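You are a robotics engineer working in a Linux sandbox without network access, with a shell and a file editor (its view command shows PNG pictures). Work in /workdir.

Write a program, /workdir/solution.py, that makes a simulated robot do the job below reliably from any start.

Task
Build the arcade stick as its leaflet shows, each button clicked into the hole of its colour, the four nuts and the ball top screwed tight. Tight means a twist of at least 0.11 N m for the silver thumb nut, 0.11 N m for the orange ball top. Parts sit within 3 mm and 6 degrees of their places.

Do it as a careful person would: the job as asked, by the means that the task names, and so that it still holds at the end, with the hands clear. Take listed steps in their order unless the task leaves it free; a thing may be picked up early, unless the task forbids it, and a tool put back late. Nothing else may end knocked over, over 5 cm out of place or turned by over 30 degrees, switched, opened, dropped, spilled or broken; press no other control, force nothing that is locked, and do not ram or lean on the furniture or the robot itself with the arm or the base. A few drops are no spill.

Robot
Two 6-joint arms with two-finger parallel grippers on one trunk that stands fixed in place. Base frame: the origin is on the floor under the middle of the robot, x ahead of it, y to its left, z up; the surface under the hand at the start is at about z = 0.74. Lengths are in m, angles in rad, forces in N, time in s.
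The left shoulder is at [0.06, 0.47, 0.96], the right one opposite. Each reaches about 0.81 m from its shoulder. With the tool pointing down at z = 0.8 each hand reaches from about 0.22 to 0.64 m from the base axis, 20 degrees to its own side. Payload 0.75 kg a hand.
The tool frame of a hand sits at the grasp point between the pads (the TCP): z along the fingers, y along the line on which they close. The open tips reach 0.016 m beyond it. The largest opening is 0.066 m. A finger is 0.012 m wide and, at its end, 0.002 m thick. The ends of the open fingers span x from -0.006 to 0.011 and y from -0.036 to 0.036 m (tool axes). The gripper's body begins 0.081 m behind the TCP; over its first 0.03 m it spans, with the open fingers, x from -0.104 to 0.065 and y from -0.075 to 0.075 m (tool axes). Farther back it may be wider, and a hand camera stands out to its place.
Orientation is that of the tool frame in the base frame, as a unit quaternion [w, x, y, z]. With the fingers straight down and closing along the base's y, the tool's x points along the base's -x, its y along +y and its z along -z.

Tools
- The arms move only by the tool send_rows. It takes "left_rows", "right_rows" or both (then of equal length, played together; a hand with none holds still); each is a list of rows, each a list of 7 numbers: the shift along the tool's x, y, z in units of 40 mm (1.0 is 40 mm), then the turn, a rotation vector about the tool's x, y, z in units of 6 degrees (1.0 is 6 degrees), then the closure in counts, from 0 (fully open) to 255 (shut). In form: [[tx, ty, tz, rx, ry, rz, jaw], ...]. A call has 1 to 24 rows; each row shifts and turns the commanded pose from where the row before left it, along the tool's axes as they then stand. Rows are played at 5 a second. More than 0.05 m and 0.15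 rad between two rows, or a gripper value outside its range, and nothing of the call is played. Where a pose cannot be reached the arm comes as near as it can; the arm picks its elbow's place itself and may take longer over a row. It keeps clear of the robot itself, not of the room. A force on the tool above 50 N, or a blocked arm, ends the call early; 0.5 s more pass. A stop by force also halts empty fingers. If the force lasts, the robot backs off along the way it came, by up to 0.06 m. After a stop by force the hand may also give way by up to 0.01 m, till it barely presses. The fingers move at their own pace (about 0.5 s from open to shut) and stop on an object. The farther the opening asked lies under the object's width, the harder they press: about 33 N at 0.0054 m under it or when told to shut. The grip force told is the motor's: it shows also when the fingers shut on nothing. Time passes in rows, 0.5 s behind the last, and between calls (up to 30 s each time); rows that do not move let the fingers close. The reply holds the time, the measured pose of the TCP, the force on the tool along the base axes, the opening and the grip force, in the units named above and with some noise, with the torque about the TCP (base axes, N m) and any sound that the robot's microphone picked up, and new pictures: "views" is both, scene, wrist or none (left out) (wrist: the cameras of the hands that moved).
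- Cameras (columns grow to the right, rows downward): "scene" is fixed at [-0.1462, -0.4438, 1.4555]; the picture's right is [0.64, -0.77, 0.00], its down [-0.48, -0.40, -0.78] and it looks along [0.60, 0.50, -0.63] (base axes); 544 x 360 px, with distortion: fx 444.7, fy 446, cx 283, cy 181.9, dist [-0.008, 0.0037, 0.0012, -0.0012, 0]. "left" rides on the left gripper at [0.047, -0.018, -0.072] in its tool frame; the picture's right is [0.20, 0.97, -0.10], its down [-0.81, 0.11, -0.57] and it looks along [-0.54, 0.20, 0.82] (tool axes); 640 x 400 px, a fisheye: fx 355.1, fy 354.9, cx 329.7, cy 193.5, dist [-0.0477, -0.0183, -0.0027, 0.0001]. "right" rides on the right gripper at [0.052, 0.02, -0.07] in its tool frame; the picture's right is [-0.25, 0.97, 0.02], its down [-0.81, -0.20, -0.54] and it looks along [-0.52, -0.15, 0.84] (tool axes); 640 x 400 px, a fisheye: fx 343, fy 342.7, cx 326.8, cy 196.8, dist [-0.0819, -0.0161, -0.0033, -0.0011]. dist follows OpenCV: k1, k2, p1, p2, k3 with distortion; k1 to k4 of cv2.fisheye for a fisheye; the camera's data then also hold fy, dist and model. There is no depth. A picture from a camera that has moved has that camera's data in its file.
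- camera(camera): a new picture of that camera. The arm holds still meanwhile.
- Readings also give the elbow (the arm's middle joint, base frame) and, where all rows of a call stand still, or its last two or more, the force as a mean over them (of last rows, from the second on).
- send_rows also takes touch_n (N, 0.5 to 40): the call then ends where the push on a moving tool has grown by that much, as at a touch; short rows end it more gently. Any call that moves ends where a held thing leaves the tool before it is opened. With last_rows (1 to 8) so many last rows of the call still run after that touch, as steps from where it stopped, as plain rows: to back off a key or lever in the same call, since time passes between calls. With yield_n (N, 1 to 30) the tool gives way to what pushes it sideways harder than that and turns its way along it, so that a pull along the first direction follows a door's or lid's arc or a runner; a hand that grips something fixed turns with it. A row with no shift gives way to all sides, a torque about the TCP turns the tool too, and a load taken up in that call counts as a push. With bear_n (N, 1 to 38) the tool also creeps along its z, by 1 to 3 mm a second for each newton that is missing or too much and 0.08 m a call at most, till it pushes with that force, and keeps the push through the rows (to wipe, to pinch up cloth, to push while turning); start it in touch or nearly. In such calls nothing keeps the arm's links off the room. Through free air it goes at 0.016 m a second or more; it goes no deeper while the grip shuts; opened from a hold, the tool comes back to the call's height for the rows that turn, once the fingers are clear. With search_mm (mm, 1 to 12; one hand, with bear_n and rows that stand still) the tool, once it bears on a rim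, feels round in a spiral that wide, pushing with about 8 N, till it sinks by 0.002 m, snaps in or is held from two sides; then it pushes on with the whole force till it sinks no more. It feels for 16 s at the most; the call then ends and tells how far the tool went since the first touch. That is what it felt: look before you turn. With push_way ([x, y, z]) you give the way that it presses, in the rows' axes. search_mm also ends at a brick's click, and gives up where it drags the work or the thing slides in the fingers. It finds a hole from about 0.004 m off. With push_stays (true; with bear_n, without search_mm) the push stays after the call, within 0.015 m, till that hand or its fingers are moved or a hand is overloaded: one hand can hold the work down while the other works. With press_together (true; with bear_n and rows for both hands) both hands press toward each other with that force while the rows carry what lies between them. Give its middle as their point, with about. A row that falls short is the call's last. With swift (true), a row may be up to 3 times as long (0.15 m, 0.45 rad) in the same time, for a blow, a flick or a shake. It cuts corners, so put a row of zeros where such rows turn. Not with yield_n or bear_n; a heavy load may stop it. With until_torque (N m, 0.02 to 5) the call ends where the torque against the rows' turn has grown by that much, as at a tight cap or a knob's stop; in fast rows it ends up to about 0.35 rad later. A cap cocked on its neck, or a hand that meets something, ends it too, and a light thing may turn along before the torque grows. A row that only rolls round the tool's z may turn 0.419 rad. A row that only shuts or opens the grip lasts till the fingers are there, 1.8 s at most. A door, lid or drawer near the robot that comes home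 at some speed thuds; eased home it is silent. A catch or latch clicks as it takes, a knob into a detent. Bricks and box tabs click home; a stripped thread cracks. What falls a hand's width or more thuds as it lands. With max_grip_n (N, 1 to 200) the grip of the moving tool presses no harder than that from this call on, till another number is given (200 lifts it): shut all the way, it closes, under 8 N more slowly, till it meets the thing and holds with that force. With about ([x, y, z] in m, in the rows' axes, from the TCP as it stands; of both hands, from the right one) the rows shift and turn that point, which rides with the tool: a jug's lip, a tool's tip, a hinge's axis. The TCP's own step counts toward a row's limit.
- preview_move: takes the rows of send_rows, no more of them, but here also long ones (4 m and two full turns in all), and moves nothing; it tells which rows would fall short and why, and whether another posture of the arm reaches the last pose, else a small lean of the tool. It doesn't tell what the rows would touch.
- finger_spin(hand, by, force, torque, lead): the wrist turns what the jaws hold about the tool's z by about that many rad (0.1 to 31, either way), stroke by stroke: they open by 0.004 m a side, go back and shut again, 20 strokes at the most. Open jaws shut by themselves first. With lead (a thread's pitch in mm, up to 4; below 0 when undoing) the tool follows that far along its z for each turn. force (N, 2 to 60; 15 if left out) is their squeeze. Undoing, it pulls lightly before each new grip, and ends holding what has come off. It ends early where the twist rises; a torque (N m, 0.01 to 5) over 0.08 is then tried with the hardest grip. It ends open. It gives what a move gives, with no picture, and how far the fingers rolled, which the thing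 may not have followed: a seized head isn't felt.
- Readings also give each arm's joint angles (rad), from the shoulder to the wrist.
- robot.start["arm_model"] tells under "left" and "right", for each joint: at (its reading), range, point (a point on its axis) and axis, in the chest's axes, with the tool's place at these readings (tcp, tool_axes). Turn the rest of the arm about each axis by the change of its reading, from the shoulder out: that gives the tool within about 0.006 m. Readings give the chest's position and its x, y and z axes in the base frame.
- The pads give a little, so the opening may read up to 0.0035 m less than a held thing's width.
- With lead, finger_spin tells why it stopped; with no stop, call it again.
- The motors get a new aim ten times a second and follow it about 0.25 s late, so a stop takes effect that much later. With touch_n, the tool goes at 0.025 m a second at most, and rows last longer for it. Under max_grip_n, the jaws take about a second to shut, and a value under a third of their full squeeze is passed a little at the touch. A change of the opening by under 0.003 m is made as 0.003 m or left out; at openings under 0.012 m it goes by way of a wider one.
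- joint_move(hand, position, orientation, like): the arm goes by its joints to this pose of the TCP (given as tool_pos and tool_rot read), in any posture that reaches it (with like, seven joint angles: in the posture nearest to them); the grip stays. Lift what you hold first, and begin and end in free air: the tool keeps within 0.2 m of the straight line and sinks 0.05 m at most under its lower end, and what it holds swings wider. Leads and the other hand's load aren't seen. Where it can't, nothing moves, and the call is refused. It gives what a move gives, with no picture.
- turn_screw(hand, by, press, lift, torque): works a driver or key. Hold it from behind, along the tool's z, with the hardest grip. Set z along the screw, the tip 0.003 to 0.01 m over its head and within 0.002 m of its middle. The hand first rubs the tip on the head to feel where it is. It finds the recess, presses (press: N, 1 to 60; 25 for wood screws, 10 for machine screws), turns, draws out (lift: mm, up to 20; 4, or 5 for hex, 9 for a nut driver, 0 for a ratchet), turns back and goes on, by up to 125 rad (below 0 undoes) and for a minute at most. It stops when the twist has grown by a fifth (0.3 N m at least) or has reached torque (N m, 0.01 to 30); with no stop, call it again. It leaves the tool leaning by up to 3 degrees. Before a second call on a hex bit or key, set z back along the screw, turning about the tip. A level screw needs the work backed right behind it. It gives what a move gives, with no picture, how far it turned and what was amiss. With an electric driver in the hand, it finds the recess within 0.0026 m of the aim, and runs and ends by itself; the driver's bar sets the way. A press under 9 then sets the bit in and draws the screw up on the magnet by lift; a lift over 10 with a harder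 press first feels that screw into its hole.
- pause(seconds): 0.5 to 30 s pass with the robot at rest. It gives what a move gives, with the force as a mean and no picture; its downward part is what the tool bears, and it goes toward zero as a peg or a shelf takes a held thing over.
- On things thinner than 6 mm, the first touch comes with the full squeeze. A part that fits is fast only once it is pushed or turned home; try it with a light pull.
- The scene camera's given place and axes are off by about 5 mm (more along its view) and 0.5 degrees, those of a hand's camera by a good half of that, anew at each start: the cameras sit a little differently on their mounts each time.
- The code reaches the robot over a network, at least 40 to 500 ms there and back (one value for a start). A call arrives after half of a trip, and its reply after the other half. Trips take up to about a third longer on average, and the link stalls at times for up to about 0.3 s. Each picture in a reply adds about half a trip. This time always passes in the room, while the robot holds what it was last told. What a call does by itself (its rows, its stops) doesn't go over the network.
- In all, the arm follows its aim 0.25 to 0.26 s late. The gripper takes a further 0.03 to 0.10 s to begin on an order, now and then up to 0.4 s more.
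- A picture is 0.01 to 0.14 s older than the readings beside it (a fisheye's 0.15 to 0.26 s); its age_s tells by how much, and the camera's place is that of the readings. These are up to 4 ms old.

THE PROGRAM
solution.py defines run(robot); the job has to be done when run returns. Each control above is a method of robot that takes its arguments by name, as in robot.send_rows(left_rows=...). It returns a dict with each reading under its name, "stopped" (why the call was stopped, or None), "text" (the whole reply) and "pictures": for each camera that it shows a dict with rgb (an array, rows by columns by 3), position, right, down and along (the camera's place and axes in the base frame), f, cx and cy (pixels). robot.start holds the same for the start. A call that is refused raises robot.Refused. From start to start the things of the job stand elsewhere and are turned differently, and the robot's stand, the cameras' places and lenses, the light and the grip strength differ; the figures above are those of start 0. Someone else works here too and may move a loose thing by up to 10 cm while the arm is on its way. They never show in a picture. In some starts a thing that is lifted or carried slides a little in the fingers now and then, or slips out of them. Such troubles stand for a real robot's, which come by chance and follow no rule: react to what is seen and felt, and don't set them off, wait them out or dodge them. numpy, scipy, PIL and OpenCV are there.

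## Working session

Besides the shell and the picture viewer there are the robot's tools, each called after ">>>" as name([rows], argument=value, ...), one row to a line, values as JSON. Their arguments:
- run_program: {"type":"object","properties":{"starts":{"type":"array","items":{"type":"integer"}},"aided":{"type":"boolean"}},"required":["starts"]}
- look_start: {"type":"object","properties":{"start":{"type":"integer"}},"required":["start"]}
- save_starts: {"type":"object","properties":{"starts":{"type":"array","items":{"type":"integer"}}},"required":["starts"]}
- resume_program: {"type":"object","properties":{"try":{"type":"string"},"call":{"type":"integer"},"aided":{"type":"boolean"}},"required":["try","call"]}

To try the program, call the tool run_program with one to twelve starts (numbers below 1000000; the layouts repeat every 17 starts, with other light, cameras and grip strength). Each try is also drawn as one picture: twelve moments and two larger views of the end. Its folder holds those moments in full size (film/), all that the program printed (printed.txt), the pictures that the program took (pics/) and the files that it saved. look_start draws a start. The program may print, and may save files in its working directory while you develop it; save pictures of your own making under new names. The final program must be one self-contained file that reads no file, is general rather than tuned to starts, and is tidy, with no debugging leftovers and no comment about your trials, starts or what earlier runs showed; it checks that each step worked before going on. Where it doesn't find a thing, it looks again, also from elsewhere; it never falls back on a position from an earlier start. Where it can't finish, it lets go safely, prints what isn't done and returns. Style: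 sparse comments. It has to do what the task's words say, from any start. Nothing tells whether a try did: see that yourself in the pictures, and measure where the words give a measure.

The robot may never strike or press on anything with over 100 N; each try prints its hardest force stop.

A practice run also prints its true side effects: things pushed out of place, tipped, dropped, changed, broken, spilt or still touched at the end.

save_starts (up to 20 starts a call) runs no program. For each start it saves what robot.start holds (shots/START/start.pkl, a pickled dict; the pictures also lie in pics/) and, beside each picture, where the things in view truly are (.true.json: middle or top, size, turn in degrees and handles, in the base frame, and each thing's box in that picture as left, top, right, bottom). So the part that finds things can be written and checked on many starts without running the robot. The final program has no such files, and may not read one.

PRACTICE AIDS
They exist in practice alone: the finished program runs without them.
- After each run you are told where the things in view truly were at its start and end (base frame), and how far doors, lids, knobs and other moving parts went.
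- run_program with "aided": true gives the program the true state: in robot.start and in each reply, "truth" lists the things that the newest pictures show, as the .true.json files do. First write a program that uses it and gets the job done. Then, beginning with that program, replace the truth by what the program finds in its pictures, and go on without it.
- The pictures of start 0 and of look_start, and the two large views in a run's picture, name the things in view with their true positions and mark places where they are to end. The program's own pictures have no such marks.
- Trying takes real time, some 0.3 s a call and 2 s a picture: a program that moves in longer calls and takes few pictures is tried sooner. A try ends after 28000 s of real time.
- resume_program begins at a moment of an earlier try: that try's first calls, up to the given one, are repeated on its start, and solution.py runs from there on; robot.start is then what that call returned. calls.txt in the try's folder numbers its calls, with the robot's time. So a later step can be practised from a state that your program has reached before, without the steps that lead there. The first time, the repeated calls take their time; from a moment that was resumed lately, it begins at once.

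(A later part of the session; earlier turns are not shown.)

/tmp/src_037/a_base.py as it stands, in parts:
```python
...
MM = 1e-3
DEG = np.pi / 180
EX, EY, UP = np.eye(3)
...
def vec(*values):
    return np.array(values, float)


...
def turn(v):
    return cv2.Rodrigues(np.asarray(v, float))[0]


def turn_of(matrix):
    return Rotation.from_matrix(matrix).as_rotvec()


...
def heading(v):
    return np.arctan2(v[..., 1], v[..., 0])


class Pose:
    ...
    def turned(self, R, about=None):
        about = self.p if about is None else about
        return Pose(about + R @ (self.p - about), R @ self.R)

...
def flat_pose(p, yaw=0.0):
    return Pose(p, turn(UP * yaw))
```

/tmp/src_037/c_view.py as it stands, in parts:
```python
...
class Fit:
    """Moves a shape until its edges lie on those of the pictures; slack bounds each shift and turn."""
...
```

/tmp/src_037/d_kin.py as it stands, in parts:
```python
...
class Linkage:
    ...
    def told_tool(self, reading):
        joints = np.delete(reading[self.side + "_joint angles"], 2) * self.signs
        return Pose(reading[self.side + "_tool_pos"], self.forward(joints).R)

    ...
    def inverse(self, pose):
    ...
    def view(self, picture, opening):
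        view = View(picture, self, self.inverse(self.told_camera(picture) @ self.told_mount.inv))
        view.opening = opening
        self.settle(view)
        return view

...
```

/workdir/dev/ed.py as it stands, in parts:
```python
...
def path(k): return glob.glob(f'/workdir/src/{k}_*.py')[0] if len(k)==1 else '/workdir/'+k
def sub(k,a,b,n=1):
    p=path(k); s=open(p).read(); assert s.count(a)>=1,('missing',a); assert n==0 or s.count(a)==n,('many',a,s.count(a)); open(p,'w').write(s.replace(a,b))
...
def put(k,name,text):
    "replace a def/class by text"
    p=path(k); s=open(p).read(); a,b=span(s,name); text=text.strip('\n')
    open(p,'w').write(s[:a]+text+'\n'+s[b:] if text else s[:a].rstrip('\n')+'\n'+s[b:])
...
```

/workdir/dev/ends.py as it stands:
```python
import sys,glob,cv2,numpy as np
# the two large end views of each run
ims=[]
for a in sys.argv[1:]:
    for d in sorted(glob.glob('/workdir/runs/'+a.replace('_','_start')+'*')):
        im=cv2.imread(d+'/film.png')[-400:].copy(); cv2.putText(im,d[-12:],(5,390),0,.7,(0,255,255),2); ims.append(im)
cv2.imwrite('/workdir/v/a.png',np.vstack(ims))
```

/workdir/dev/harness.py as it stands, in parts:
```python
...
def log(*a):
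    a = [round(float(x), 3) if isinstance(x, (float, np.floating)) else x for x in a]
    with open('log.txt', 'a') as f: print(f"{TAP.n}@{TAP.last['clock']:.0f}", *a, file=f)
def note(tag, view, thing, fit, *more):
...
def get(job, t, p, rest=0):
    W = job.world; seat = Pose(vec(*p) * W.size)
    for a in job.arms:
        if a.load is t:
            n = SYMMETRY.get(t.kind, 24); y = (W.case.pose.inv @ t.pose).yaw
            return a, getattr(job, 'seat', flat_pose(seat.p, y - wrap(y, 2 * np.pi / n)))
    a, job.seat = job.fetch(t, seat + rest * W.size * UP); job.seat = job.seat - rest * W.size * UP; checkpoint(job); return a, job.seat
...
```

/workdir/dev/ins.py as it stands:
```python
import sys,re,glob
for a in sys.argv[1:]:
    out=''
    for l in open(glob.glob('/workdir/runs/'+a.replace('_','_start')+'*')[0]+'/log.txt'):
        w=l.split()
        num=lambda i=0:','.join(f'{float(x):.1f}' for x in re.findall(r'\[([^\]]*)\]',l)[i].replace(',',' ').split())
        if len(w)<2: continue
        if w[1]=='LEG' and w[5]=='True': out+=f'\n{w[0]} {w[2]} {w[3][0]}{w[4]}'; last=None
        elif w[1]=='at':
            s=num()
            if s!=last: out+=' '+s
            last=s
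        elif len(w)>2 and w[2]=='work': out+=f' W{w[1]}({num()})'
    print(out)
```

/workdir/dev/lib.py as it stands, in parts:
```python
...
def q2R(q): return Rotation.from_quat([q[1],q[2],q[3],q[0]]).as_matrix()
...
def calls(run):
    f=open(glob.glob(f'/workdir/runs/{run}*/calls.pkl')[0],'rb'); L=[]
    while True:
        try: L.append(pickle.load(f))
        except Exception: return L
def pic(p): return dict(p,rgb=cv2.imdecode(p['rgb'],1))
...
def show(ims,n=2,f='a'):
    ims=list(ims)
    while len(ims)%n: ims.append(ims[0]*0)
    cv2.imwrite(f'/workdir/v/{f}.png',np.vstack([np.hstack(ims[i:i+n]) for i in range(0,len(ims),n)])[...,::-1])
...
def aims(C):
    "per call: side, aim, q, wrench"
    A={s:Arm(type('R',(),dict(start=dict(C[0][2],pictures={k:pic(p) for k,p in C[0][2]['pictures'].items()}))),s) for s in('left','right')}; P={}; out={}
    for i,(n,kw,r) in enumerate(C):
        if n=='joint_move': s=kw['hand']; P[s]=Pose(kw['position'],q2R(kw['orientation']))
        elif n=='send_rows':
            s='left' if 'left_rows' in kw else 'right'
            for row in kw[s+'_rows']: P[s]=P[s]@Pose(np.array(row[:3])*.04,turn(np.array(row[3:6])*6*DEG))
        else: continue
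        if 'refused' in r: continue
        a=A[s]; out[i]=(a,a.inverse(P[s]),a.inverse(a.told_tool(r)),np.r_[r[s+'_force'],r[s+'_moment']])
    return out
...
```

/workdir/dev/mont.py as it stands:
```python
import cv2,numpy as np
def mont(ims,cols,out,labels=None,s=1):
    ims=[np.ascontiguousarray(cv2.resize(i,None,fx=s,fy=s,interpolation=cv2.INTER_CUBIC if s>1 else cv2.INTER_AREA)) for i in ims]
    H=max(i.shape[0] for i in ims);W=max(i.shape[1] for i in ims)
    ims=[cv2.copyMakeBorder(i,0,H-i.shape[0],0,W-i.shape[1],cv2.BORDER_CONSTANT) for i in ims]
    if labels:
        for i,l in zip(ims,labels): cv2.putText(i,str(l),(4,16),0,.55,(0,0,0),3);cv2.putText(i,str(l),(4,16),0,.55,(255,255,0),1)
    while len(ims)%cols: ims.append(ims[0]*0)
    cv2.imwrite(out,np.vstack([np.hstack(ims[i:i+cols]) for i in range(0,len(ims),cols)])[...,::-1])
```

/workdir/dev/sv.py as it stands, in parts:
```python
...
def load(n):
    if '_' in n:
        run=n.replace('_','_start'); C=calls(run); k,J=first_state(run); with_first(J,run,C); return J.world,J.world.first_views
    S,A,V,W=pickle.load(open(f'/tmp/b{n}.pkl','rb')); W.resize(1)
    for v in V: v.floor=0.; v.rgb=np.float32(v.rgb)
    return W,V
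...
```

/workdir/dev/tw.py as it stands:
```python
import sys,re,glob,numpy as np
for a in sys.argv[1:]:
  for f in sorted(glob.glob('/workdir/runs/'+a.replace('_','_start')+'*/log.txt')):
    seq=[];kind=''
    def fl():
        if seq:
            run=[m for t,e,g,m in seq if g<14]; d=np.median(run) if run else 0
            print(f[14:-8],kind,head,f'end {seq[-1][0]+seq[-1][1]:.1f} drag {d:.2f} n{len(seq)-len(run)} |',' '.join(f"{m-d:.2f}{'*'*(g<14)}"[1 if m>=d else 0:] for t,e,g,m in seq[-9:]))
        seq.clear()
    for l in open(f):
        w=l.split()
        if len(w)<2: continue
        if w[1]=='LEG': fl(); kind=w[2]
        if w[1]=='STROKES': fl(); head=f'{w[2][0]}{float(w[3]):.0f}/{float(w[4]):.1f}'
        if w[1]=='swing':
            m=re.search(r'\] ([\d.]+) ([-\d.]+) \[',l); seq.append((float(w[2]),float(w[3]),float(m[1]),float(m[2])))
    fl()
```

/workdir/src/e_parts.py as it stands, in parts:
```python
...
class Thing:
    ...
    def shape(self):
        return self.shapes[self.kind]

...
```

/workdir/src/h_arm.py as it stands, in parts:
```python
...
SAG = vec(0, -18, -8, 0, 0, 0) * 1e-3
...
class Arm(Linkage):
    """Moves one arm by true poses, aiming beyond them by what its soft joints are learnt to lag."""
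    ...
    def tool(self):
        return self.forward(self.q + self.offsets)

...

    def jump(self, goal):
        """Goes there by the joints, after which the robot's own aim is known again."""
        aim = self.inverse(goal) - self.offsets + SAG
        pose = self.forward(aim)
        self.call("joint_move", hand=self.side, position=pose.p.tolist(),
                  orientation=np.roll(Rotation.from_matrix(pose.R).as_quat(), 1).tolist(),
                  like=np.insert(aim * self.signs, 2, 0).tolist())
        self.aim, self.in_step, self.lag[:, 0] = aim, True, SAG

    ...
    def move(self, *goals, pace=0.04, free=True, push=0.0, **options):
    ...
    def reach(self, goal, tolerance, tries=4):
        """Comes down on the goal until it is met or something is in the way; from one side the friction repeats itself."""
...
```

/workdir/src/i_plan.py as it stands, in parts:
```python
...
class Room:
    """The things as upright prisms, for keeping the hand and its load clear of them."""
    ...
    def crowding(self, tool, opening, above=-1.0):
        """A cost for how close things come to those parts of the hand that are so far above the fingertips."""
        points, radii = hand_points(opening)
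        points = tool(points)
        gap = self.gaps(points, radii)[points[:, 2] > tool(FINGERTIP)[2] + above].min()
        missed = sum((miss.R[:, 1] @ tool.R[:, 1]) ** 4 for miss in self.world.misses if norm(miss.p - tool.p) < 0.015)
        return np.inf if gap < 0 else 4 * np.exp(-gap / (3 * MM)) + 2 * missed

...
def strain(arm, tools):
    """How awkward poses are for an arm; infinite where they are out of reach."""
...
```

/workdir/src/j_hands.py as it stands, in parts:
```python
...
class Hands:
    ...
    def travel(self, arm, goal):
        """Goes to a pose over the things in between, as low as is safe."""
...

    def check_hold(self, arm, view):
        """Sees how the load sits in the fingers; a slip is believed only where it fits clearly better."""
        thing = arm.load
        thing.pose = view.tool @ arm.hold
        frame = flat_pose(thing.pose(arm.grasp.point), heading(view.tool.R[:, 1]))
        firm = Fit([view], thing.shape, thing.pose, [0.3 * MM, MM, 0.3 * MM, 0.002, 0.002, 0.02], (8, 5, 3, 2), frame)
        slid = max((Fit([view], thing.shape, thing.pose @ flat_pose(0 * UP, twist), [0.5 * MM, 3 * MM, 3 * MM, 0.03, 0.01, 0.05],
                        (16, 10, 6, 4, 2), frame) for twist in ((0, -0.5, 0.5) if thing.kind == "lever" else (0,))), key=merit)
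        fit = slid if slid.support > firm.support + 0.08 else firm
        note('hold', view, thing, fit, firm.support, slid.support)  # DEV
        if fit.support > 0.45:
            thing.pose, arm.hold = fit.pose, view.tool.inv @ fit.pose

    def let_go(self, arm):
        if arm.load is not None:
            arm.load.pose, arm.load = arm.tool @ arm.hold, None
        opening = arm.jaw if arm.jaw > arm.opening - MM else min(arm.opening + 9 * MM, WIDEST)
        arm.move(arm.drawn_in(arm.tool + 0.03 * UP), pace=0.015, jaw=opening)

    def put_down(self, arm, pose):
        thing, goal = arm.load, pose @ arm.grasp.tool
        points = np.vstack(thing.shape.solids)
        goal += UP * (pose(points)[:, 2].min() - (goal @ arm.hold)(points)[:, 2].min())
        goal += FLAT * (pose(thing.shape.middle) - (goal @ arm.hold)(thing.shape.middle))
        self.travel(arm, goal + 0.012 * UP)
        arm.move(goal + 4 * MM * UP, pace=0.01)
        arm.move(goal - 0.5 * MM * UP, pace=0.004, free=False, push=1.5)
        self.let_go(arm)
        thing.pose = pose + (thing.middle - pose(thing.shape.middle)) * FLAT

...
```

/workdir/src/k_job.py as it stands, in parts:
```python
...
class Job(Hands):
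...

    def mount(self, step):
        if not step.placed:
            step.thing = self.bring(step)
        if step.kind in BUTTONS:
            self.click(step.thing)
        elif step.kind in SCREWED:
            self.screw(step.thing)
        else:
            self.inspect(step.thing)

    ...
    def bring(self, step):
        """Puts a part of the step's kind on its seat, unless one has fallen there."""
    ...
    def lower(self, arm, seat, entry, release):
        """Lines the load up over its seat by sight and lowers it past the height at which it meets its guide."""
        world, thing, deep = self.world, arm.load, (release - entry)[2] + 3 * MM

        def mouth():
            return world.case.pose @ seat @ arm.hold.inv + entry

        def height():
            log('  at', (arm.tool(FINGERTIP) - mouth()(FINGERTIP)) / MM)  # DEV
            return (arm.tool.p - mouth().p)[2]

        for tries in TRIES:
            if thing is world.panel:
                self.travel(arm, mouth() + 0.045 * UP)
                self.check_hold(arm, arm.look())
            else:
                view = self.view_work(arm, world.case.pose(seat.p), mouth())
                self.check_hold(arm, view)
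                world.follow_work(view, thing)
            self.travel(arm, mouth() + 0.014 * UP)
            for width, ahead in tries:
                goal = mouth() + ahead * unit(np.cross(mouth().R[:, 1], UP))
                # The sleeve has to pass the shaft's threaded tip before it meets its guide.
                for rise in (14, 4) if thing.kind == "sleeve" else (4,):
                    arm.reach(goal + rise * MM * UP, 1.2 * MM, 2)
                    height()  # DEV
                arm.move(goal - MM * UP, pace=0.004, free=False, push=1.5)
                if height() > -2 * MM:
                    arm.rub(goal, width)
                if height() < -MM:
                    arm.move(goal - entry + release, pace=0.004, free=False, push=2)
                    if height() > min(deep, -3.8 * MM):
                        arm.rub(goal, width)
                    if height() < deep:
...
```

View /workdir/v/a.png

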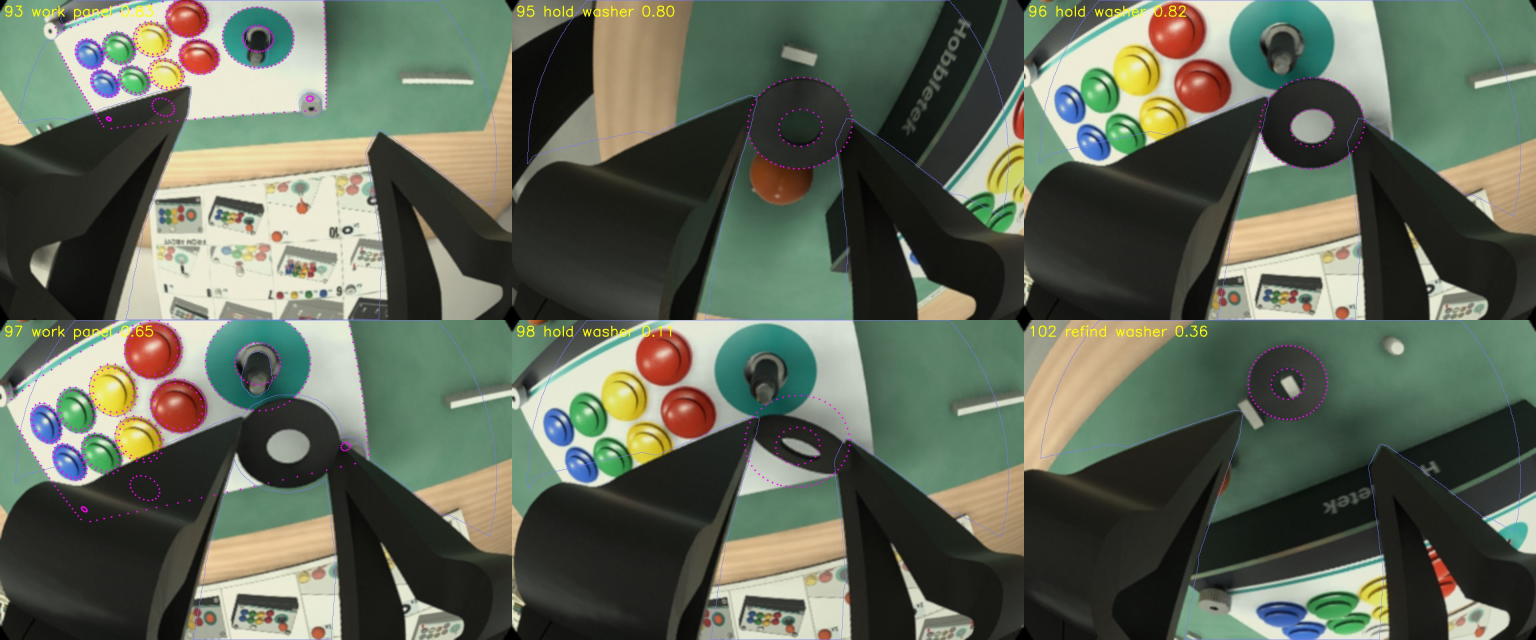

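```bash
cd /workdir/dev && export OMP_NUM_THREADS=1 && cat > drift.py <<'E'
from lib import *
ims=[]
for run in sys.argv[1:]:
    C=calls(run.replace('_','_start')); A=aims(C); I=[i for i in A if A[i][0].side=='left']
    im=np.full((240,1300,3),255,np.uint8)
    for y in range(-80,81,20): cv2.line(im,(0,120-int(y*1.4)),(1300,120-int(y*1.4)),(220,220,220))
    for x in range(0,900,100): cv2.putText(im,str(x),(int(x*1.4),235),0,.4,(0,0,0))
    for i in I:
        d=(A[i][1]-A[i][2])*1e3
        for j,c in ((0,(0,0,0)),(2,(255,0,0)),(3,(0,160,0)),(4,(0,0,255))): cv2.circle(im,(int(i*1.4),int(120-d[j]*1.4)),1,c,-1)
        if C[i][0]=='joint_move': cv2.line(im,(int(i*1.4),0),(int(i*1.4),240),(0,0,0))
    ims.append(im)
show(ims,1)
E
python3 drift.py 040_139 040_129 038_133 2>&1 | tail -3; grep "STROKES\|LEG.*left" ../runs/040_start139/log.txt | cut -c1-40 | head -30 | tr '\n' ';'
```

```text
62@134 LEG board left 16 True [370.96 -9;85@178 LEG lever left 40 True [644.13  6;106@220 LEG panel left 0 True [522.33 37;123@251 LEG nut left 32 True [463.11 283;141@285 STROKES left 40.0 1.466;244@499 LEG nut left 8 True [319.34 142.;247@506 LEG nut left 8 True [332.8  306.;267@545 STROKES left 0.0 5.655;319@652 LEG nut left 8 True [414.56 143.;336@680 STROKES left 0.0 5.655;386@784 LEG nut left -88 False [326.43 1;403@814 LEG nut left 46 True [401.22 280;421@855 STROKES left 0.0 5.76;472@963 LEG red left 8 True [333.44 -31.;512@1038 LEG red left 0 True [390.2   21;539@1093 LEG yellow left 8 True [397.58 ;576@1162 LEG yellow left 0 True [389.83 ;601@1216 LEG green left 24 True [ 302.61;651@1324 LEG blue left 24 True [492.77 -;712@1454 LEG white left 16 True [341.14 ;742@1514 LEG sleeve left 0 True [294.05 ;765@1555 LEG washer left 0 True [380.33 ;825@1686 LEG washer left 0 True [375.57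 ;873@1777 LEG washer left 0 True [377.4  ;923@1880 LEG washer left 0 True [376.94 ;977@1990 LEG washer left 0 True [381.33 ;1027@2092 LEG washer left 0 True [381.2 ;
```

View /workdir/v/a.png

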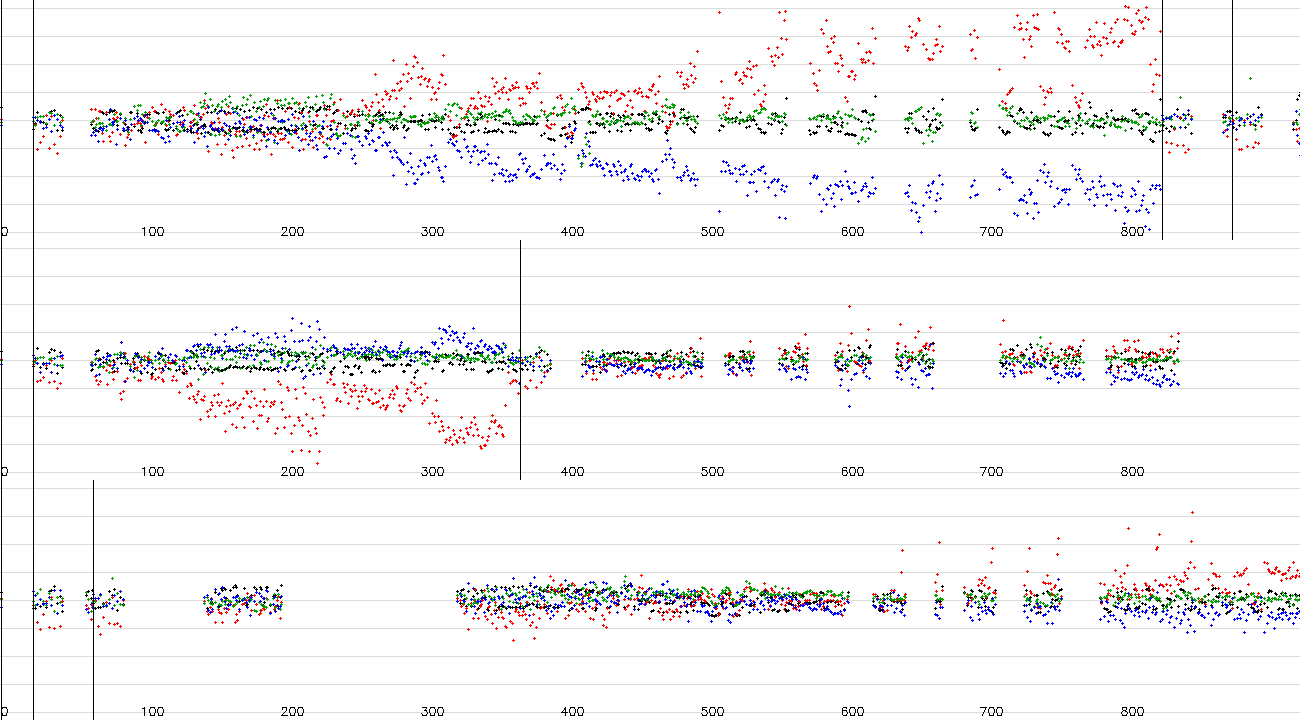

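```bash
cd /workdir/dev && export OMP_NUM_THREADS=1 && cat > t1.py <<'E'
from lib import *
def R2q(R): return np.roll(Rotation.from_matrix(R).as_quat(),1)
def test(C,rowf,endf):
    A={s:Arm(type('R',(),dict(start=dict(C[0][2],pictures={k:pic(p) for k,p in C[0][2]['pictures'].items()}))),s) for s in('left',)}; P={}; out=[]
    for i,(n,kw,r) in enumerate(C[:820]):
        if n=='joint_move': s=kw['hand']; P[s]=Pose(kw['position'],q2R(kw['orientation']))
        elif n=='send_rows':
            s='left' if 'left_rows' in kw else 'right'
            for row in kw[s+'_rows']: row=rowf(np.array(row)); P[s]=P[s]@Pose(row[:3]*.04,turn(row[3:6]*6*DEG))
            P[s]=endf(P[s])
        else: continue
        if s=='left': a=A[s]; out.append(a.inverse(P[s])-a.inverse(a.told_tool(r))-SAG)
    return np.sqrt((np.array(out)**2).mean(0))*1e3
I=lambda x:x
for run in('040_start139','040_start129'):
    C=calls(run)
    print('plain',test(C,I,I))
    for d in (2,3): print('rows',d,test(C,lambda r:r.round(d),I))
    for dp,dq in ((3,3),(4,3),(4,4),(3,9)): print('pose',dp,dq,test(C,I,lambda P:Pose(P.p.round(dp),q2R(R2q(P.R).round(dq)))))
E
python3 t1.py 2>&1 | tail -14
```

```text
plain [ 6.1  18.6  38.32  6.75 35.73 11.42]
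rows 2 [14.3  30.29 50.1  36.65 72.57 35.09]
rows 3 [ 6.1  20.41 44.29  7.23 40.43 10.82]
pose 3 3 [ 7.83 25.21 55.29 10.29 37.35 12.8 ]
pose 4 3 [ 6.77 20.25 44.36 10.26 41.13 12.  ]
pose 4 4 [ 6.21 17.51 33.5   6.01 31.89 10.6 ]
pose 3 9 [ 8.16 22.68 30.64  6.37 20.48 12.54]
plain [ 5.2  16.36 21.4   3.79  9.13  6.9 ]
rows 2 [ 9.56 45.88 73.01 13.15 32.4  28.54]
rows 3 [ 5.07 15.12 17.29  4.23  8.72  7.42]
pose 3 3 [ 8.75 22.9  25.26  9.04  9.34 13.1 ]
pose 4 3 [ 5.86 16.42 18.46  8.61 10.29 10.16]
pose 4 4 [ 5.18 15.57 19.77  3.73  8.55  6.88]
pose 3 9 [ 8.28 28.92 45.43  4.15 18.73 11.7 ]
```

```bash
cd /workdir && python3 dev/ends.py 040_127 040_129 040_131 040_134 040_142; python3 dev/tw.py 040 | cut -c1-170; for r in 039_123 039_126 039_149 040_127 040_129 040_131 040_134 040_142; do python3 dev/ins.py $r | grep "sleeve\|ball" | sed 's/ W#[0-9]*([^)]*)//g' | cut -c1-150; done
```

```text
040_start127 nut r16/2.0 end 37.9 drag 0.10 n16 | -0.06 -0.06 .00 -0.01 -0.02 -0.02 .06 .22 .26
040_start127 nut l8/2.5 end 39.2 drag 0.09 n20 | .00 .02 .01 .01 -0.02 .00 .11 .34 .33
040_start127 nut r0/5.8 end 37.7 drag 0.08 n15 | .01 .01 .02 .06 .04 .01 .06 .25 .26
040_start127 nut l0/5.7 end 38.5 drag 0.11 n17 | -0.06 .02 .01 -0.07 .00 .02 .13 .30 .29
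040_start127 ball l0/5.7 end 37.7 drag 0.08 n18 | .03 .05 .02 .02 -0.02 .02 .15 .27 .45
040_start129 nut l32/1.7 end 40.3 drag 0.11 n22 | -0.01 .00 -0.01 .01 -0.06 .01 .16 .43 .29
040_start129 nut l0/5.7 end 38.5 drag 0.12 n17 | -0.03 -0.03 -0.04 -0.03 .00 .05 .04 .22 .21
040_start129 nut l0/5.7 end 39.3 drag 0.10 n19 | -0.00 .06 .04 .01 -0.01 .03 .18 .22 .32
040_start129 nut l0/5.7 end 38.5 drag 0.08 n17 | .07 .03 .07 .01 .12 .00 .13 .33 .32
040_start129 ball l0/5.7 end 33.3 drag 0.14 n7 | .01* -0.02* -0.05 -0.06 -0.02 .04 .04 .23 .24
040_start131 nut l32/1.7 end 41.5 drag 0.10 n25 | .01 -0.09 -0.01 -0.02 -0.09 .01 .17 .29 .31
040_start131 nut l0/5.7 end 38.1 drag 0.09 n16 | .03 .01 -0.01 -0.03 -0.01 -0.04 .19 .12 .22
040_start131 nut l0/5.8 end 38.7 drag 0.10 n18 | -0.01 .01 -0.01 .04 .05 .05 .14 .27 .23
040_start131 nut l0/5.7 end 37.7 drag 0.06 n15 | .03 .01 .08 .10 .04 .10 .08 .27 .26
040_start131 ball l0/5.7 end 38.8 drag 0.11 n20 | .00 -0.02 -0.01 .04 .01 .07 .17 .15 .14
040_start134 nut r24/2.1 end 41.7 drag 0.11 n25 | -0.04 -0.05 -0.02 .01 -0.01 .04 .02 .24 .24
040_start134 nut l32/1.9 end 46.1 drag 0.14 n38 | .01 .03 -0.06 -0.08 -0.07 .00 .14 .23 .11
040_start134 nut r0/5.7 end 41.3 drag 0.12 n24 | -0.01 -0.01 .01 .01 -0.01 .01 .20 .17 .22
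040_start134 nut l0/5.7 end 41.7 drag 0.10 n25 | .04 .05 .04 .02 -0.01 .04 .17 .30 .26
040_start134 ball l24/2.4 end 39.3 drag 0.11 n22 | .03 -0.04 -0.04 .00 .05 .04 .07 .25 .25
040_start139 nut l40/1.5 end 39.2 drag 0.10 n20 | .01 .04 -0.07 -0.01 .05 .18 -0.01 .19 .31
040_start139 nut l0/5.7 end 40.1 drag 0.08 n21 | .04 .02 .05 .06 .02 .02 .09 .29 .32
040_start139 nut l0/5.7 end 40.5 drag 0.09 n22 | .04 -0.01 .01 .04 -0.03 -0.03 .10 .19 .23
040_start139 nut l0/5.8 end 39.9 drag 0.11 n21 | -0.01 -0.02 -0.02 .03 .04 -0.02 -0.03 .24 .16
040_start142 nut r32/1.8 end 32.9 drag 0.08 n3 | -0.01* .02* .03* -0.07* .03* .02* .15 .21 .23
040_start142 nut l24/2.0 end 32.3 drag 0.09 n2 | .02* -0.01* .05* -0.01* -0.01* .03* .17* .33 .29
040_start142 nut r0/5.7 end 32.5 drag 0.10 n2 | -0.04* .01* -0.01* -0.04* .01* .10* .32 .32
040_start142 nut l0/5.7 end 32.9 drag 0.10 n3 | -0.01* .04* .01* -0.04* -0.02* .11* .01 .34 .39
040_start142 ball l8/2.7 end 32.1 drag 0.10 n4 | .00* -0.04* .01* .00* .00* .03 .17 .56 .50
726@1441 sleeve l8 -0.8,-0.6,13.1 -1.2,0.1,3.3 -0.9,0.1,0.2 0.4,0.9,-2.7 -1.2,0.2,-14.0
766@1506 ball l24 -0.7,-0.8,3.6 -0.8,-1.2,-1.8 -1.1,-0.6,-4.2 -0.7,-0.3,-4.2
707@1357 sleeve l0 -1.9,0.4,11.3 -0.6,-0.0,5.2 -0.7,0.6,-1.3 0.4,0.4,-2.9 -0.0,0.6,-15.4
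750@1421 ball r46 -2.2,-0.7,0.5 -0.5,0.5,0.5 1.1,-0.1,0.4 -0.5,-0.6,1.5 0.5,-0.4,0.2 0.4,3.6,0.6 -0.4,0.2,2.8 -0.6,1.5,0.4 -0.8,2.0,0.3 -1.1,-0.3,1.7 
805@1528 ball r46 0.2,0.1,4.4 -0.6,-0.2,-0.0 1.2,1.1,-0.1 -1.2,-2.3,-0.8 -0.1,0.2,-0.3 1.3,-0.2,-3.5 1.1,1.0,-3.0
836@1681 sleeve l16 1.4,-1.9,16.4 2.3,-2.7,9.9 4.0,-3.7,10.0 -0.7,-0.0,-1.6 0.7,-0.4,-13.4
888@1777 ball r40 -1.2,-0.6,1.6 0.6,-0.3,-0.9 1.2,0.9,-0.9 -1.6,-0.4,3.0 0.2,0.1,-0.8 3.9,0.4,-0.9 1.5,-1.1,-0.9 -0.8,2.0,-0.0 -0.7,0.1,3.5 1.0,-0.2,-
638@1323 sleeve l0 -0.2,-0.9,13.3 -1.4,0.3,1.6 -0.3,-0.4,-0.2 0.1,1.4,-3.4 -0.1,-0.5,-16.9
684@1413 ball l16 -1.1,-0.3,0.4 0.5,-0.3,0.2 -0.8,0.1,-3.8 -0.4,0.0,-4.0
732@1639 sleeve l46 0.7,-0.1,14.5 0.2,0.5,4.0 -1.4,-0.3,-3.3 -1.7,0.4,-16.0
788@1757 ball l0 0.5,-0.1,4.6 0.9,0.0,0.5 -1.3,1.5,-3.8 -0.7,0.9,-3.9
773@1547 sleeve l0 1.0,-0.5,14.0 3.0,-2.1,11.4 5.1,-3.1,10.7 3.8,-2.5,10.8 -0.3,0.0,15.0 -0.9,-0.1,3.4 0.2,-0.1,-0.8 0.4,0.9,-3.5 1.2,-0.1,-13.0
833@1653 ball l0 0.1,-0.7,3.5 -0.9,0.7,-2.0 -1.2,0.6,-3.2 0.1,0.1,-3.4
738@1393 sleeve r-56 -0.7,-0.0,13.5 -0.1,0.6,3.3 0.2,-0.8,-0.2 1.8,0.0,-0.9 -0.1,0.9,11.8 -0.1,-0.2,5.0 0.3,0.8,-0.7 1.9,-2.4,-6.2 1.1,-0.5,-13.7
787@1487 ball l24 -1.1,-0.1,2.8 -0.5,-0.1,-1.9 -0.6,0.8,-3.6 0.1,-0.1,-3.7 -0.6,-0.4,-3.9
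612@1352 sleeve l8 0.0,0.7,9.2 -0.1,0.6,2.6 -0.7,0.1,-0.6 -0.2,-0.3,-2.8 -0.5,0.6,-14.1
653@1434 ball l16 0.6,1.4,3.3 -1.0,-0.7,-2.6 -0.3,-1.1,-4.4
```

View /workdir/v/a.png

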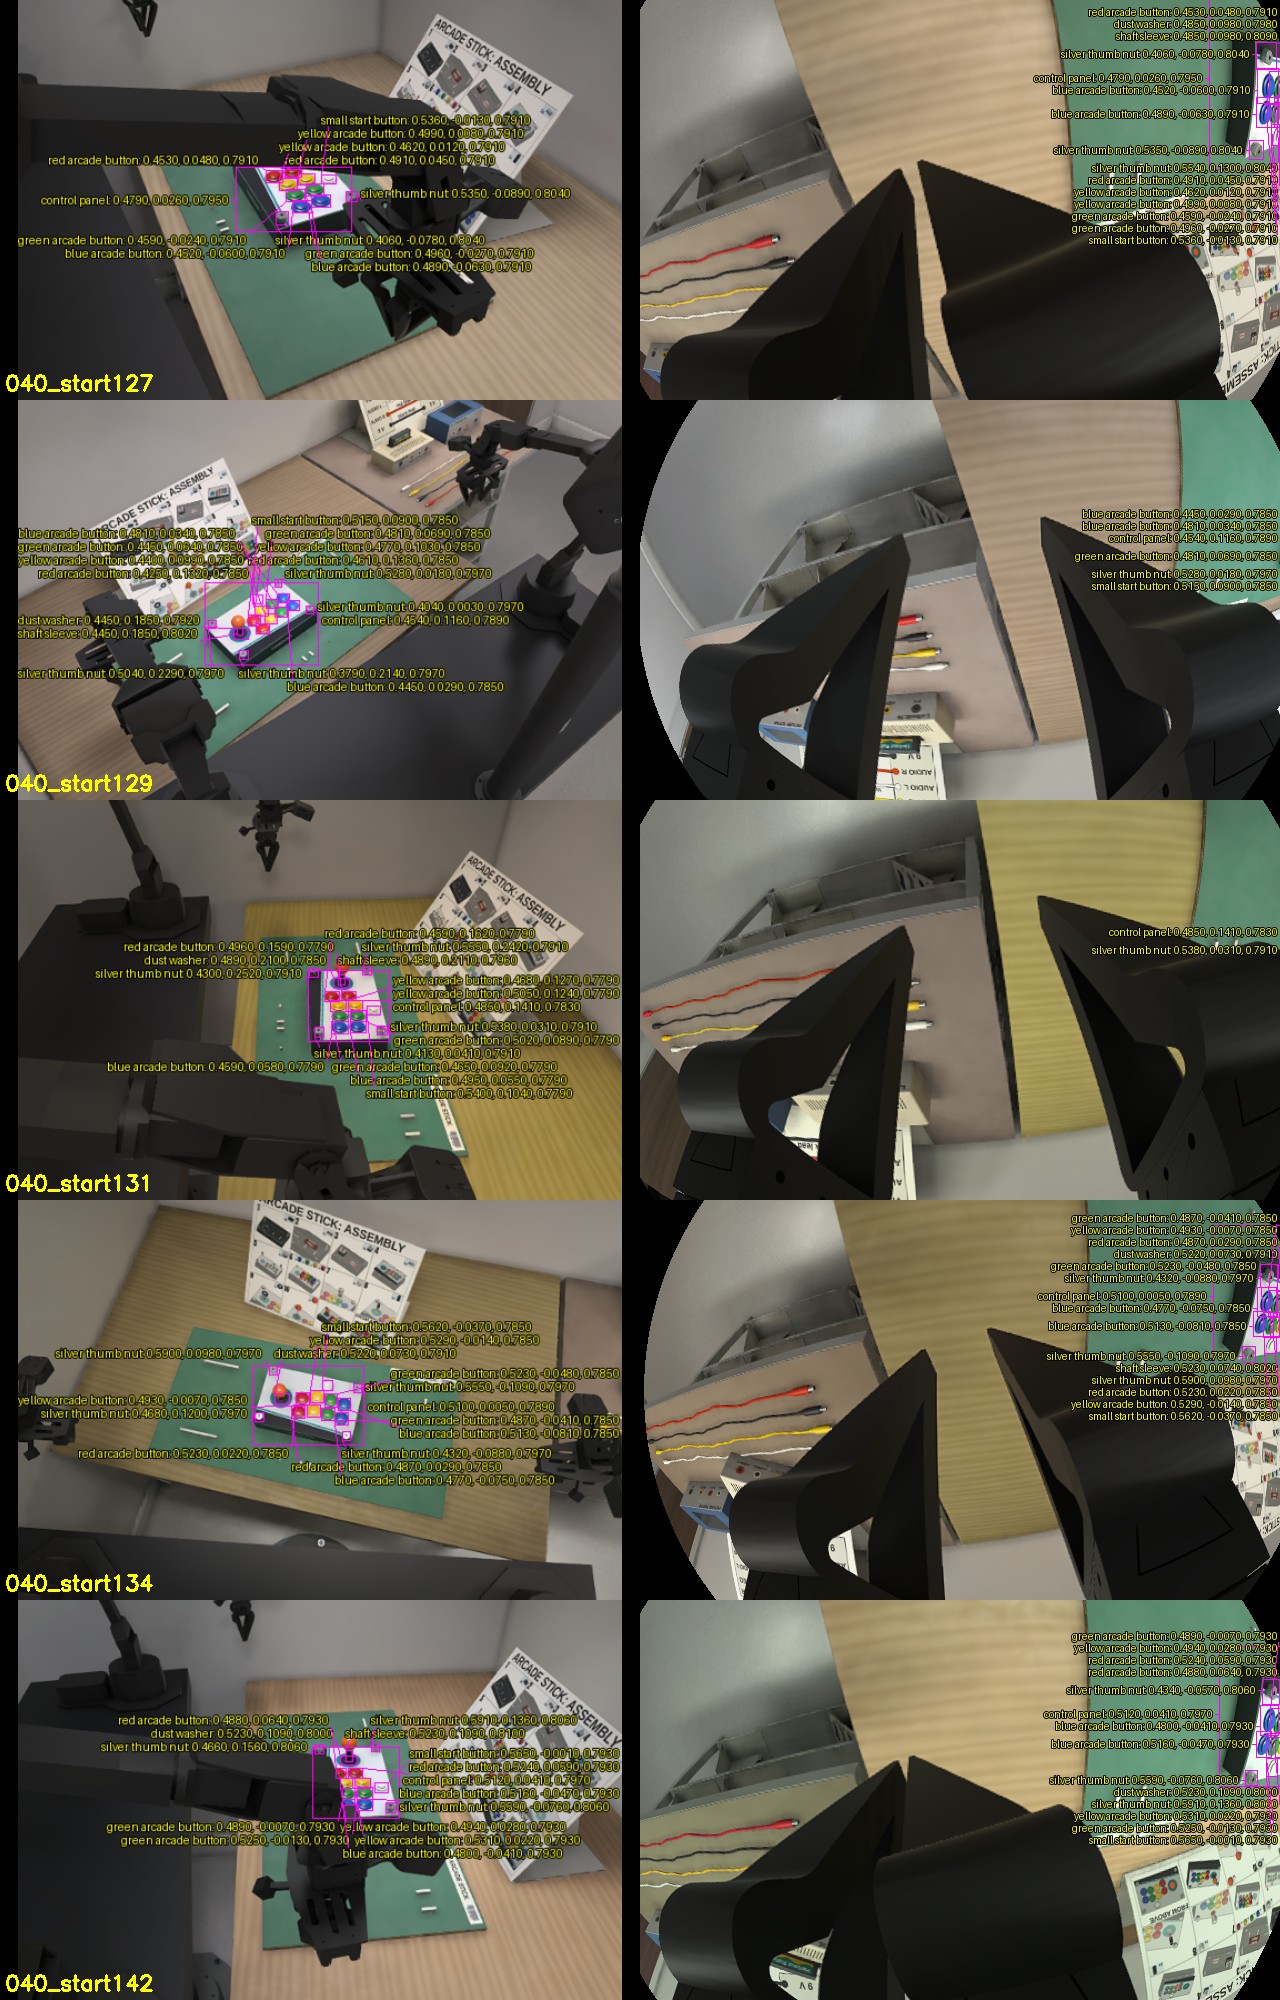

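```bash
cd /workdir && cat dev/ed.py && cat > /tmp/e.py <<'E'
import sys; sys.path.insert(0,'/workdir/dev')
from ed import *
sub('h','''    def jump(self, goal):''','''    def check_step(self):
        """Over many rows the robot's own aim drifts from the one reckoned here, which shows as a growing lag."""
        self.in_step &= abs(self.lag[:, 0] - SAG).max() < 0.014

    def jump(self, goal):''')
sub('k','''    def mount(self, step):
        if not step.placed:
            step.thing = self.bring(step)
''','''    def mount(self, step):
        for arm in self.arms:
            arm.check_step()
        if not step.placed:
            step.thing = self.bring(step)
''')
sub('k','''        world, thing, deep = self.world, arm.load, (release - entry)[2] + 3 * MM
''','''        world, thing, deep = self.world, arm.load, (release - entry)[2] + 3 * MM
        # The sleeve and the washer have to pass the shaft's threaded tip before they meet their guide.
        rises = {"sleeve": vec(14, 4), "washer": vec(17, 5)}.get(thing.kind, vec(4)) * MM
''')
sub('k','''            self.travel(arm, mouth() + 0.014 * UP)
''','''            self.travel(arm, mouth() + max(0.014, rises[0] + 4 * MM) * UP)
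''')
sub('k','''                # The sleeve has to pass the shaft's threaded tip before it meets its guide.
                for rise in (14, 4) if thing.kind == "sleeve" else (4,):
                    arm.reach(goal + rise * MM * UP, 1.2 * MM, 2)
''','''                for rise in rises:
                    arm.reach(goal + rise * UP, 1.2 * MM, 2)
''')
sub('j','''        arm.move(goal + 4 * MM * UP, pace=0.01)
        arm.move(goal - 0.5''','''        arm.reach(goal + 4 * MM * UP, 2 * MM, 2)
        arm.move(goal - 0.5''')
E
python3 /tmp/e.py; cat src/c_view.py | sed -n 75,165p; ls runs/040_start127/n*.jpg | tail -1
```

```text
import glob,re
def path(k): return glob.glob(f'/workdir/src/{k}_*.py')[0] if len(k)==1 else '/workdir/'+k
def sub(k,a,b,n=1):
    p=path(k); s=open(p).read(); assert s.count(a)>=1,('missing',a); assert n==0 or s.count(a)==n,('many',a,s.count(a)); open(p,'w').write(s.replace(a,b))
def span(s,name):
    m=list(re.finditer(r'^( *)(@.*\n *)?(def|class) '+name+r'\b',s,re.M)); assert len(m)==1,(name,len(m)); m=m[0]
    e=re.compile(r'\n+ {0,%d}\S'%len(m.group(1))).search(s,m.end())
    return m.start(),(e.start()+1 if e else len(s))
def put(k,name,text):
    "replace a def/class by text"
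    p=path(k); s=open(p).read(); a,b=span(s,name); text=text.strip('\n')
    open(p,'w').write(s[:a]+text+'\n'+s[b:] if text else s[:a].rstrip('\n')+'\n'+s[b:])
def after(k,name,text):
    p=path(k); s=open(p).read(); a,b=span(s,name); text=text.strip('\n')
    open(p,'w').write(s[:b]+('\n' if text[0]==' ' else '\n\n')+text+'\n'+s[b:])
        change = outer - inner
        strength = np.where(contrast.any(1), (change * contrast).sum(-1), norm(change) / 1.7).clip(0)
        return np.where(free & also, strength / (strength + 25), 0.25).mean(1)

    def marks(self, shape, pose, reach):
        """Finds the shape's edges within reach pixels; each is a plane through the camera."""
        eye = self.pose.p
        local, tangent, contrast = self.edges(shape, pose)
        points, tangent = pose(local), tangent @ pose.R.T
        pixel = norm(points - eye)[:, None] / self.focal[0]
        across = unit(np.cross(points - eye, tangent)) * pixel
        along = unit(np.cross(across, points - eye)) * pixel
        steps = np.arange(-reach - 2, reach + 2.01, 0.5)
        line = points[:, None] + across[:, None] * steps[:, None]
        profile, free = self.sample(line)
        profile = (profile + self.sample(line + 1.3 * along[:, None])[0]
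                   + self.sample(line - 1.3 * along[:, None])[0]) / 3
        free = ndimage.minimum_filter1d(free, 7, axis=1)[:, 2:-2]
        steps = steps[2:-2]
        strength = shape.strength(profile, contrast) * free
        peak = np.zeros(strength.shape, bool)
        peak[:, 1:-1] = ((strength[:, 1:-1] >= strength[:, :-2]) & (strength[:, 1:-1] > strength[:, 2:])
                         & free[:, :-2] & free[:, 2:])
        best = np.argmax(strength * peak * np.exp(-0.5 * (steps / reach) ** 2), 1).clip(1, len(steps) - 2)
        index = np.arange(len(best))
        height = (strength * peak)[index, best]
        # The lens blurs light, not pixel values, so the edge's exact place is taken from linear brightness.
        way = np.where(contrast.any(1)[:, None], contrast, profile[index, best + 4] - profile[index, best])
        light = (profile ** GAMMA * way[:, None]).sum(-1)
        rise = light[:, 4:] - light[:, :-4]
        best = np.argmax(rise * (abs(np.arange(len(steps)) - best[:, None]) <= 2), 1).clip(1, len(steps) - 2)
        low, top, high = (rise[index, best + k] for k in (-1, 0, 1))
        offset = steps[best] + 0.25 * np.clip((high - low) / np.maximum(2 * top - low - high, 1e-6), -1, 1)
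        seen = free[:, len(steps) // 2]
        weight = np.minimum(height / np.clip(4 + 0.2 * profile[index, best + 2].mean(-1), 10, 20), 1)
        found = seen & (weight > 0.3)
        normal = unit(np.cross(points + across * offset[:, None] - eye, tangent)) @ self.pose.R
        return Marks(self, local[found], normal[found], weight[found], seen.sum(), len(seen))


class Marks:
    def __init__(self, view, local, normal, weight, seen, total):
        self.view, self.local, self.normal, self.weight = view, local, normal, weight
        self.seen, self.total = seen, total

    def residual(self, pose):
        """Edge errors in pixels, the edge points and the errors' gradients at them."""
        points = pose(self.local)
        sight = points - self.view.pose.p
        slope = self.normal @ self.view.pose.R.T * (self.view.focal[0] / norm(sight))[:, None]
        return (slope * sight).sum(1), points, slope


class Fit:
    """Moves a shape until its edges lie on those of the pictures; slack bounds each shift and turn."""

    def __init__(self, views, shape, pose, slack, reaches=(10, 6, 3, 2), frame=None):
        frame = Pose(pose(shape.middle)) if frame is None else frame
        pivot, axes = pose.inv(frame.p), frame.R
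        # After the pose come the edges' swell and, among several pictures, each one's own small shift.
        prior = 1 / np.r_[slack, 0.15, [(0.6 if len(views) > 1 else 0.001) * MM] * 3 * len(views)] ** 2
        moved = np.zeros(len(prior))
        self.pose, self.support, self.share, self.marks = pose, 0.0, 0.0, []
        for reach in reaches:
            marks = [view.marks(shape, pose, reach) for view in views]
            sure = np.concatenate([[]] + [m.weight for m in marks])
            if len(sure) < 6:
                return
            source = np.repeat(np.eye(len(views)), [len(m.weight) for m in marks], axis=0)
            for _ in range(4):
                error, points, slope = (np.concatenate(x) for x in zip(*(m.residual(pose) for m in marks)))
                J = np.c_[slope @ axes, np.cross(points - pose(pivot), slope) @ axes, np.ones(len(error)),
                          (source[:, :, None] * slope[:, None]).reshape(len(error), -1)]
                error += J[:, 6:] @ moved[6:]
                weight = sure / (1 + (error / (0.3 * reach)) ** 2) * 6 / (1 + len(sure) / 100)
                H = (J.T * weight) @ J + np.diag(prior)
                step = -np.linalg.solve(H, (J.T * weight) @ error + prior * moved)
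                moved += step
                pose = pose.turned(turn(axes @ step[3:6]), pose(pivot)) + axes @ step[:3]
        seen = sum(m.seen for m in marks)
        self.pose, self.marks = pose, marks
        self.support = float((sure * np.exp(-(error + J @ step) ** 2)).sum() / seen)
        self.share = seen / sum(m.total for m in marks)
        self.doubt = np.sqrt(np.diag(np.linalg.inv(H)))[:6]


def scan(views, shape, poses, shifts, width):
    """Each pose at its best shift, the most promising first."""
    scores = [sum(view.agreement(shape, pose, shifts, width) for view in views) for pose in poses]
    ranked = sorted(zip(scores, poses), key=lambda item: -item[0].max())
    return [pose + shifts[score.argmax()] for score, pose in ranked]
runs/040_start127/n088.jpg
```

```bash
cd /workdir && grep -c check_step src/h_arm.py src/k_job.py; cat > /tmp/e.py <<'E'
import sys; sys.path.insert(0,'/workdir/dev')
from ed import *
put('j','check_hold','''
    def check_hold(self, arm, view):
        """Sees how the load sits in the fingers; a slip or a swivel is believed only where it fits clearly better."""
        thing = arm.load
        thing.pose = view.tool @ arm.hold
        frame = flat_pose(thing.pose(arm.grasp.point), heading(view.tool.R[:, 1]))

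        def loose(axis, angles, swivel):
            poses = [thing.pose.turned(turn(axis * angle), frame.p) for angle in angles]
            slack = [0.5 * MM, 3 * MM, 3 * MM, swivel, swivel / 3, 0.05]
            return max((Fit([view], thing.shape, pose, slack, (16, 10, 6, 4, 2), frame) for pose in poses), key=merit)

        firm = Fit([view], thing.shape, thing.pose, [0.3 * MM, MM, 0.3 * MM, 0.002, 0.002, 0.02], (8, 5, 3, 2), frame)
        slid = loose(thing.pose.axis, (0, -0.5, 0.5) if thing.kind == "lever" else (0,), 0.03)
        fit = slid if slid.support > firm.support + 0.08 else firm
        if fit.support < 0.45:
            swung = loose(view.tool.R[:, 1], np.linspace(-0.9, 0.9, 10), 0.1)
            log('   swung', swung.support, fit.support, turn_of(swung.pose.R @ thing.pose.R.T) / DEG)  # DEV
            fit = swung if swung.support > fit.support + 0.2 else fit
        note('hold', view, thing, fit, firm.support, slid.support)  # DEV
        if fit.support > 0.45:
            thing.pose, arm.hold = fit.pose, view.tool.inv @ fit.pose
''')
sub('j','''        thing, goal = arm.load, pose @ arm.grasp.tool
        points = np.vstack(thing.shape.solids)
''','''        thing, points, goal = arm.load, np.vstack(arm.load.shape.solids), pose @ arm.hold.inv
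        if not np.isfinite(strain(arm, goal) + Room(self.world, thing).crowding(goal, arm.opening, 0.01)):
            goal = pose @ arm.grasp.tool
''')
E
python3 /tmp/e.py; grep -h " hold " runs/03[7-9]*/log.txt runs/040*/log.txt | awk '{split($5,a,"/"); if (a[1]<0.5) print $4,$5}' | sort | uniq -c | tr '\n' ';'; cat dev/holds.py
```

```text
src/h_arm.py:1
src/k_job.py:1
      1 blue 0.46/0.77;      1 green 0.37/0.76;      1 lever 0.10/0.84;      1 lever 0.11/0.83;      1 lever 0.16/0.84;      1 lever 0.26/0.85;      1 lever 0.28/0.85;      1 lever 0.30/0.84;      1 lever 0.31/0.83;      1 lever 0.31/0.84;      1 lever 0.33/0.77;      1 lever 0.33/0.83;      1 lever 0.34/0.84;      1 lever 0.37/0.84;      1 lever 0.37/0.85;      1 lever 0.42/0.86;      1 nut 0.38/0.70;      1 nut 0.41/0.66;      1 nut 0.43/0.71;      1 nut 0.44/0.68;      1 nut 0.45/0.71;      1 nut 0.46/0.77;      1 nut 0.47/0.65;      1 nut 0.48/0.68;      1 nut 0.48/0.71;      1 nut 0.49/0.69;      1 panel 0.11/0.58;      1 red 0.48/0.81;      1 red 0.49/0.81;      1 sleeve 0.18/0.47;      1 sleeve 0.20/0.40;      1 sleeve 0.20/0.43;      1 sleeve 0.26/0.61;      1 sleeve 0.28/0.52;      1 sleeve 0.31/0.58;      1 sleeve 0.37/0.45;      1 sleeve 0.38/0.64;      1 sleeve 0.39/0.56;      1 sleeve 0.40/0.61;      1 sleeve 0.42/0.52;      1 sleeve 0.42/0.56;      1 sleeve 0.43/0.52;      1 sleeve 0.43/0.54;      1 sleeve 0.44/0.54;      1 sleeve 0.45/0.52;      1 sleeve 0.46/0.52;      1 sleeve 0.49/0.52;      1 sleeve 0.49/0.59;      1 washer 0.09/0.77;      1 washer 0.11/0.79;      1 white 0.35/0.79;      1 white 0.39/0.78;      1 white 0.41/0.80;      1 white 0.43/0.82;      1 white 0.45/0.74;      1 white 0.46/0.77;      1 white 0.48/0.80;      1 white 0.49/0.74;      1 yellow 0.47/0.79;      1 yellow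 0.48/0.82;      1 yellow 0.49/0.79;from lib import *
# cache of all in-hand pictures: (run, k, kind, view, prior, posterior, size, first)
H=[]
for run in sorted(glob.glob('/workdir/runs/0[3-9]*')):
    run=run.split('/')[-1]
    if run<'036': continue
    C=calls(run); n,job=first_state(run); N=notes(run); last=None
    for k,x in N.items():
        if x[2]=='hold':
            v,kind,p0,p1=noted(job,C,x); v.rgb=np.uint8(v.rgb.clip(0,255).round()); v.arm=v.arm.side
            H.append((run[:3]+run[-4:].replace('t','_'),k,kind,v,p0,p1,job.world.scale,last=='refind'))
        last=x[2]
pickle.dump(H,open('/tmp/H.pkl','wb')); print(len(H))
```

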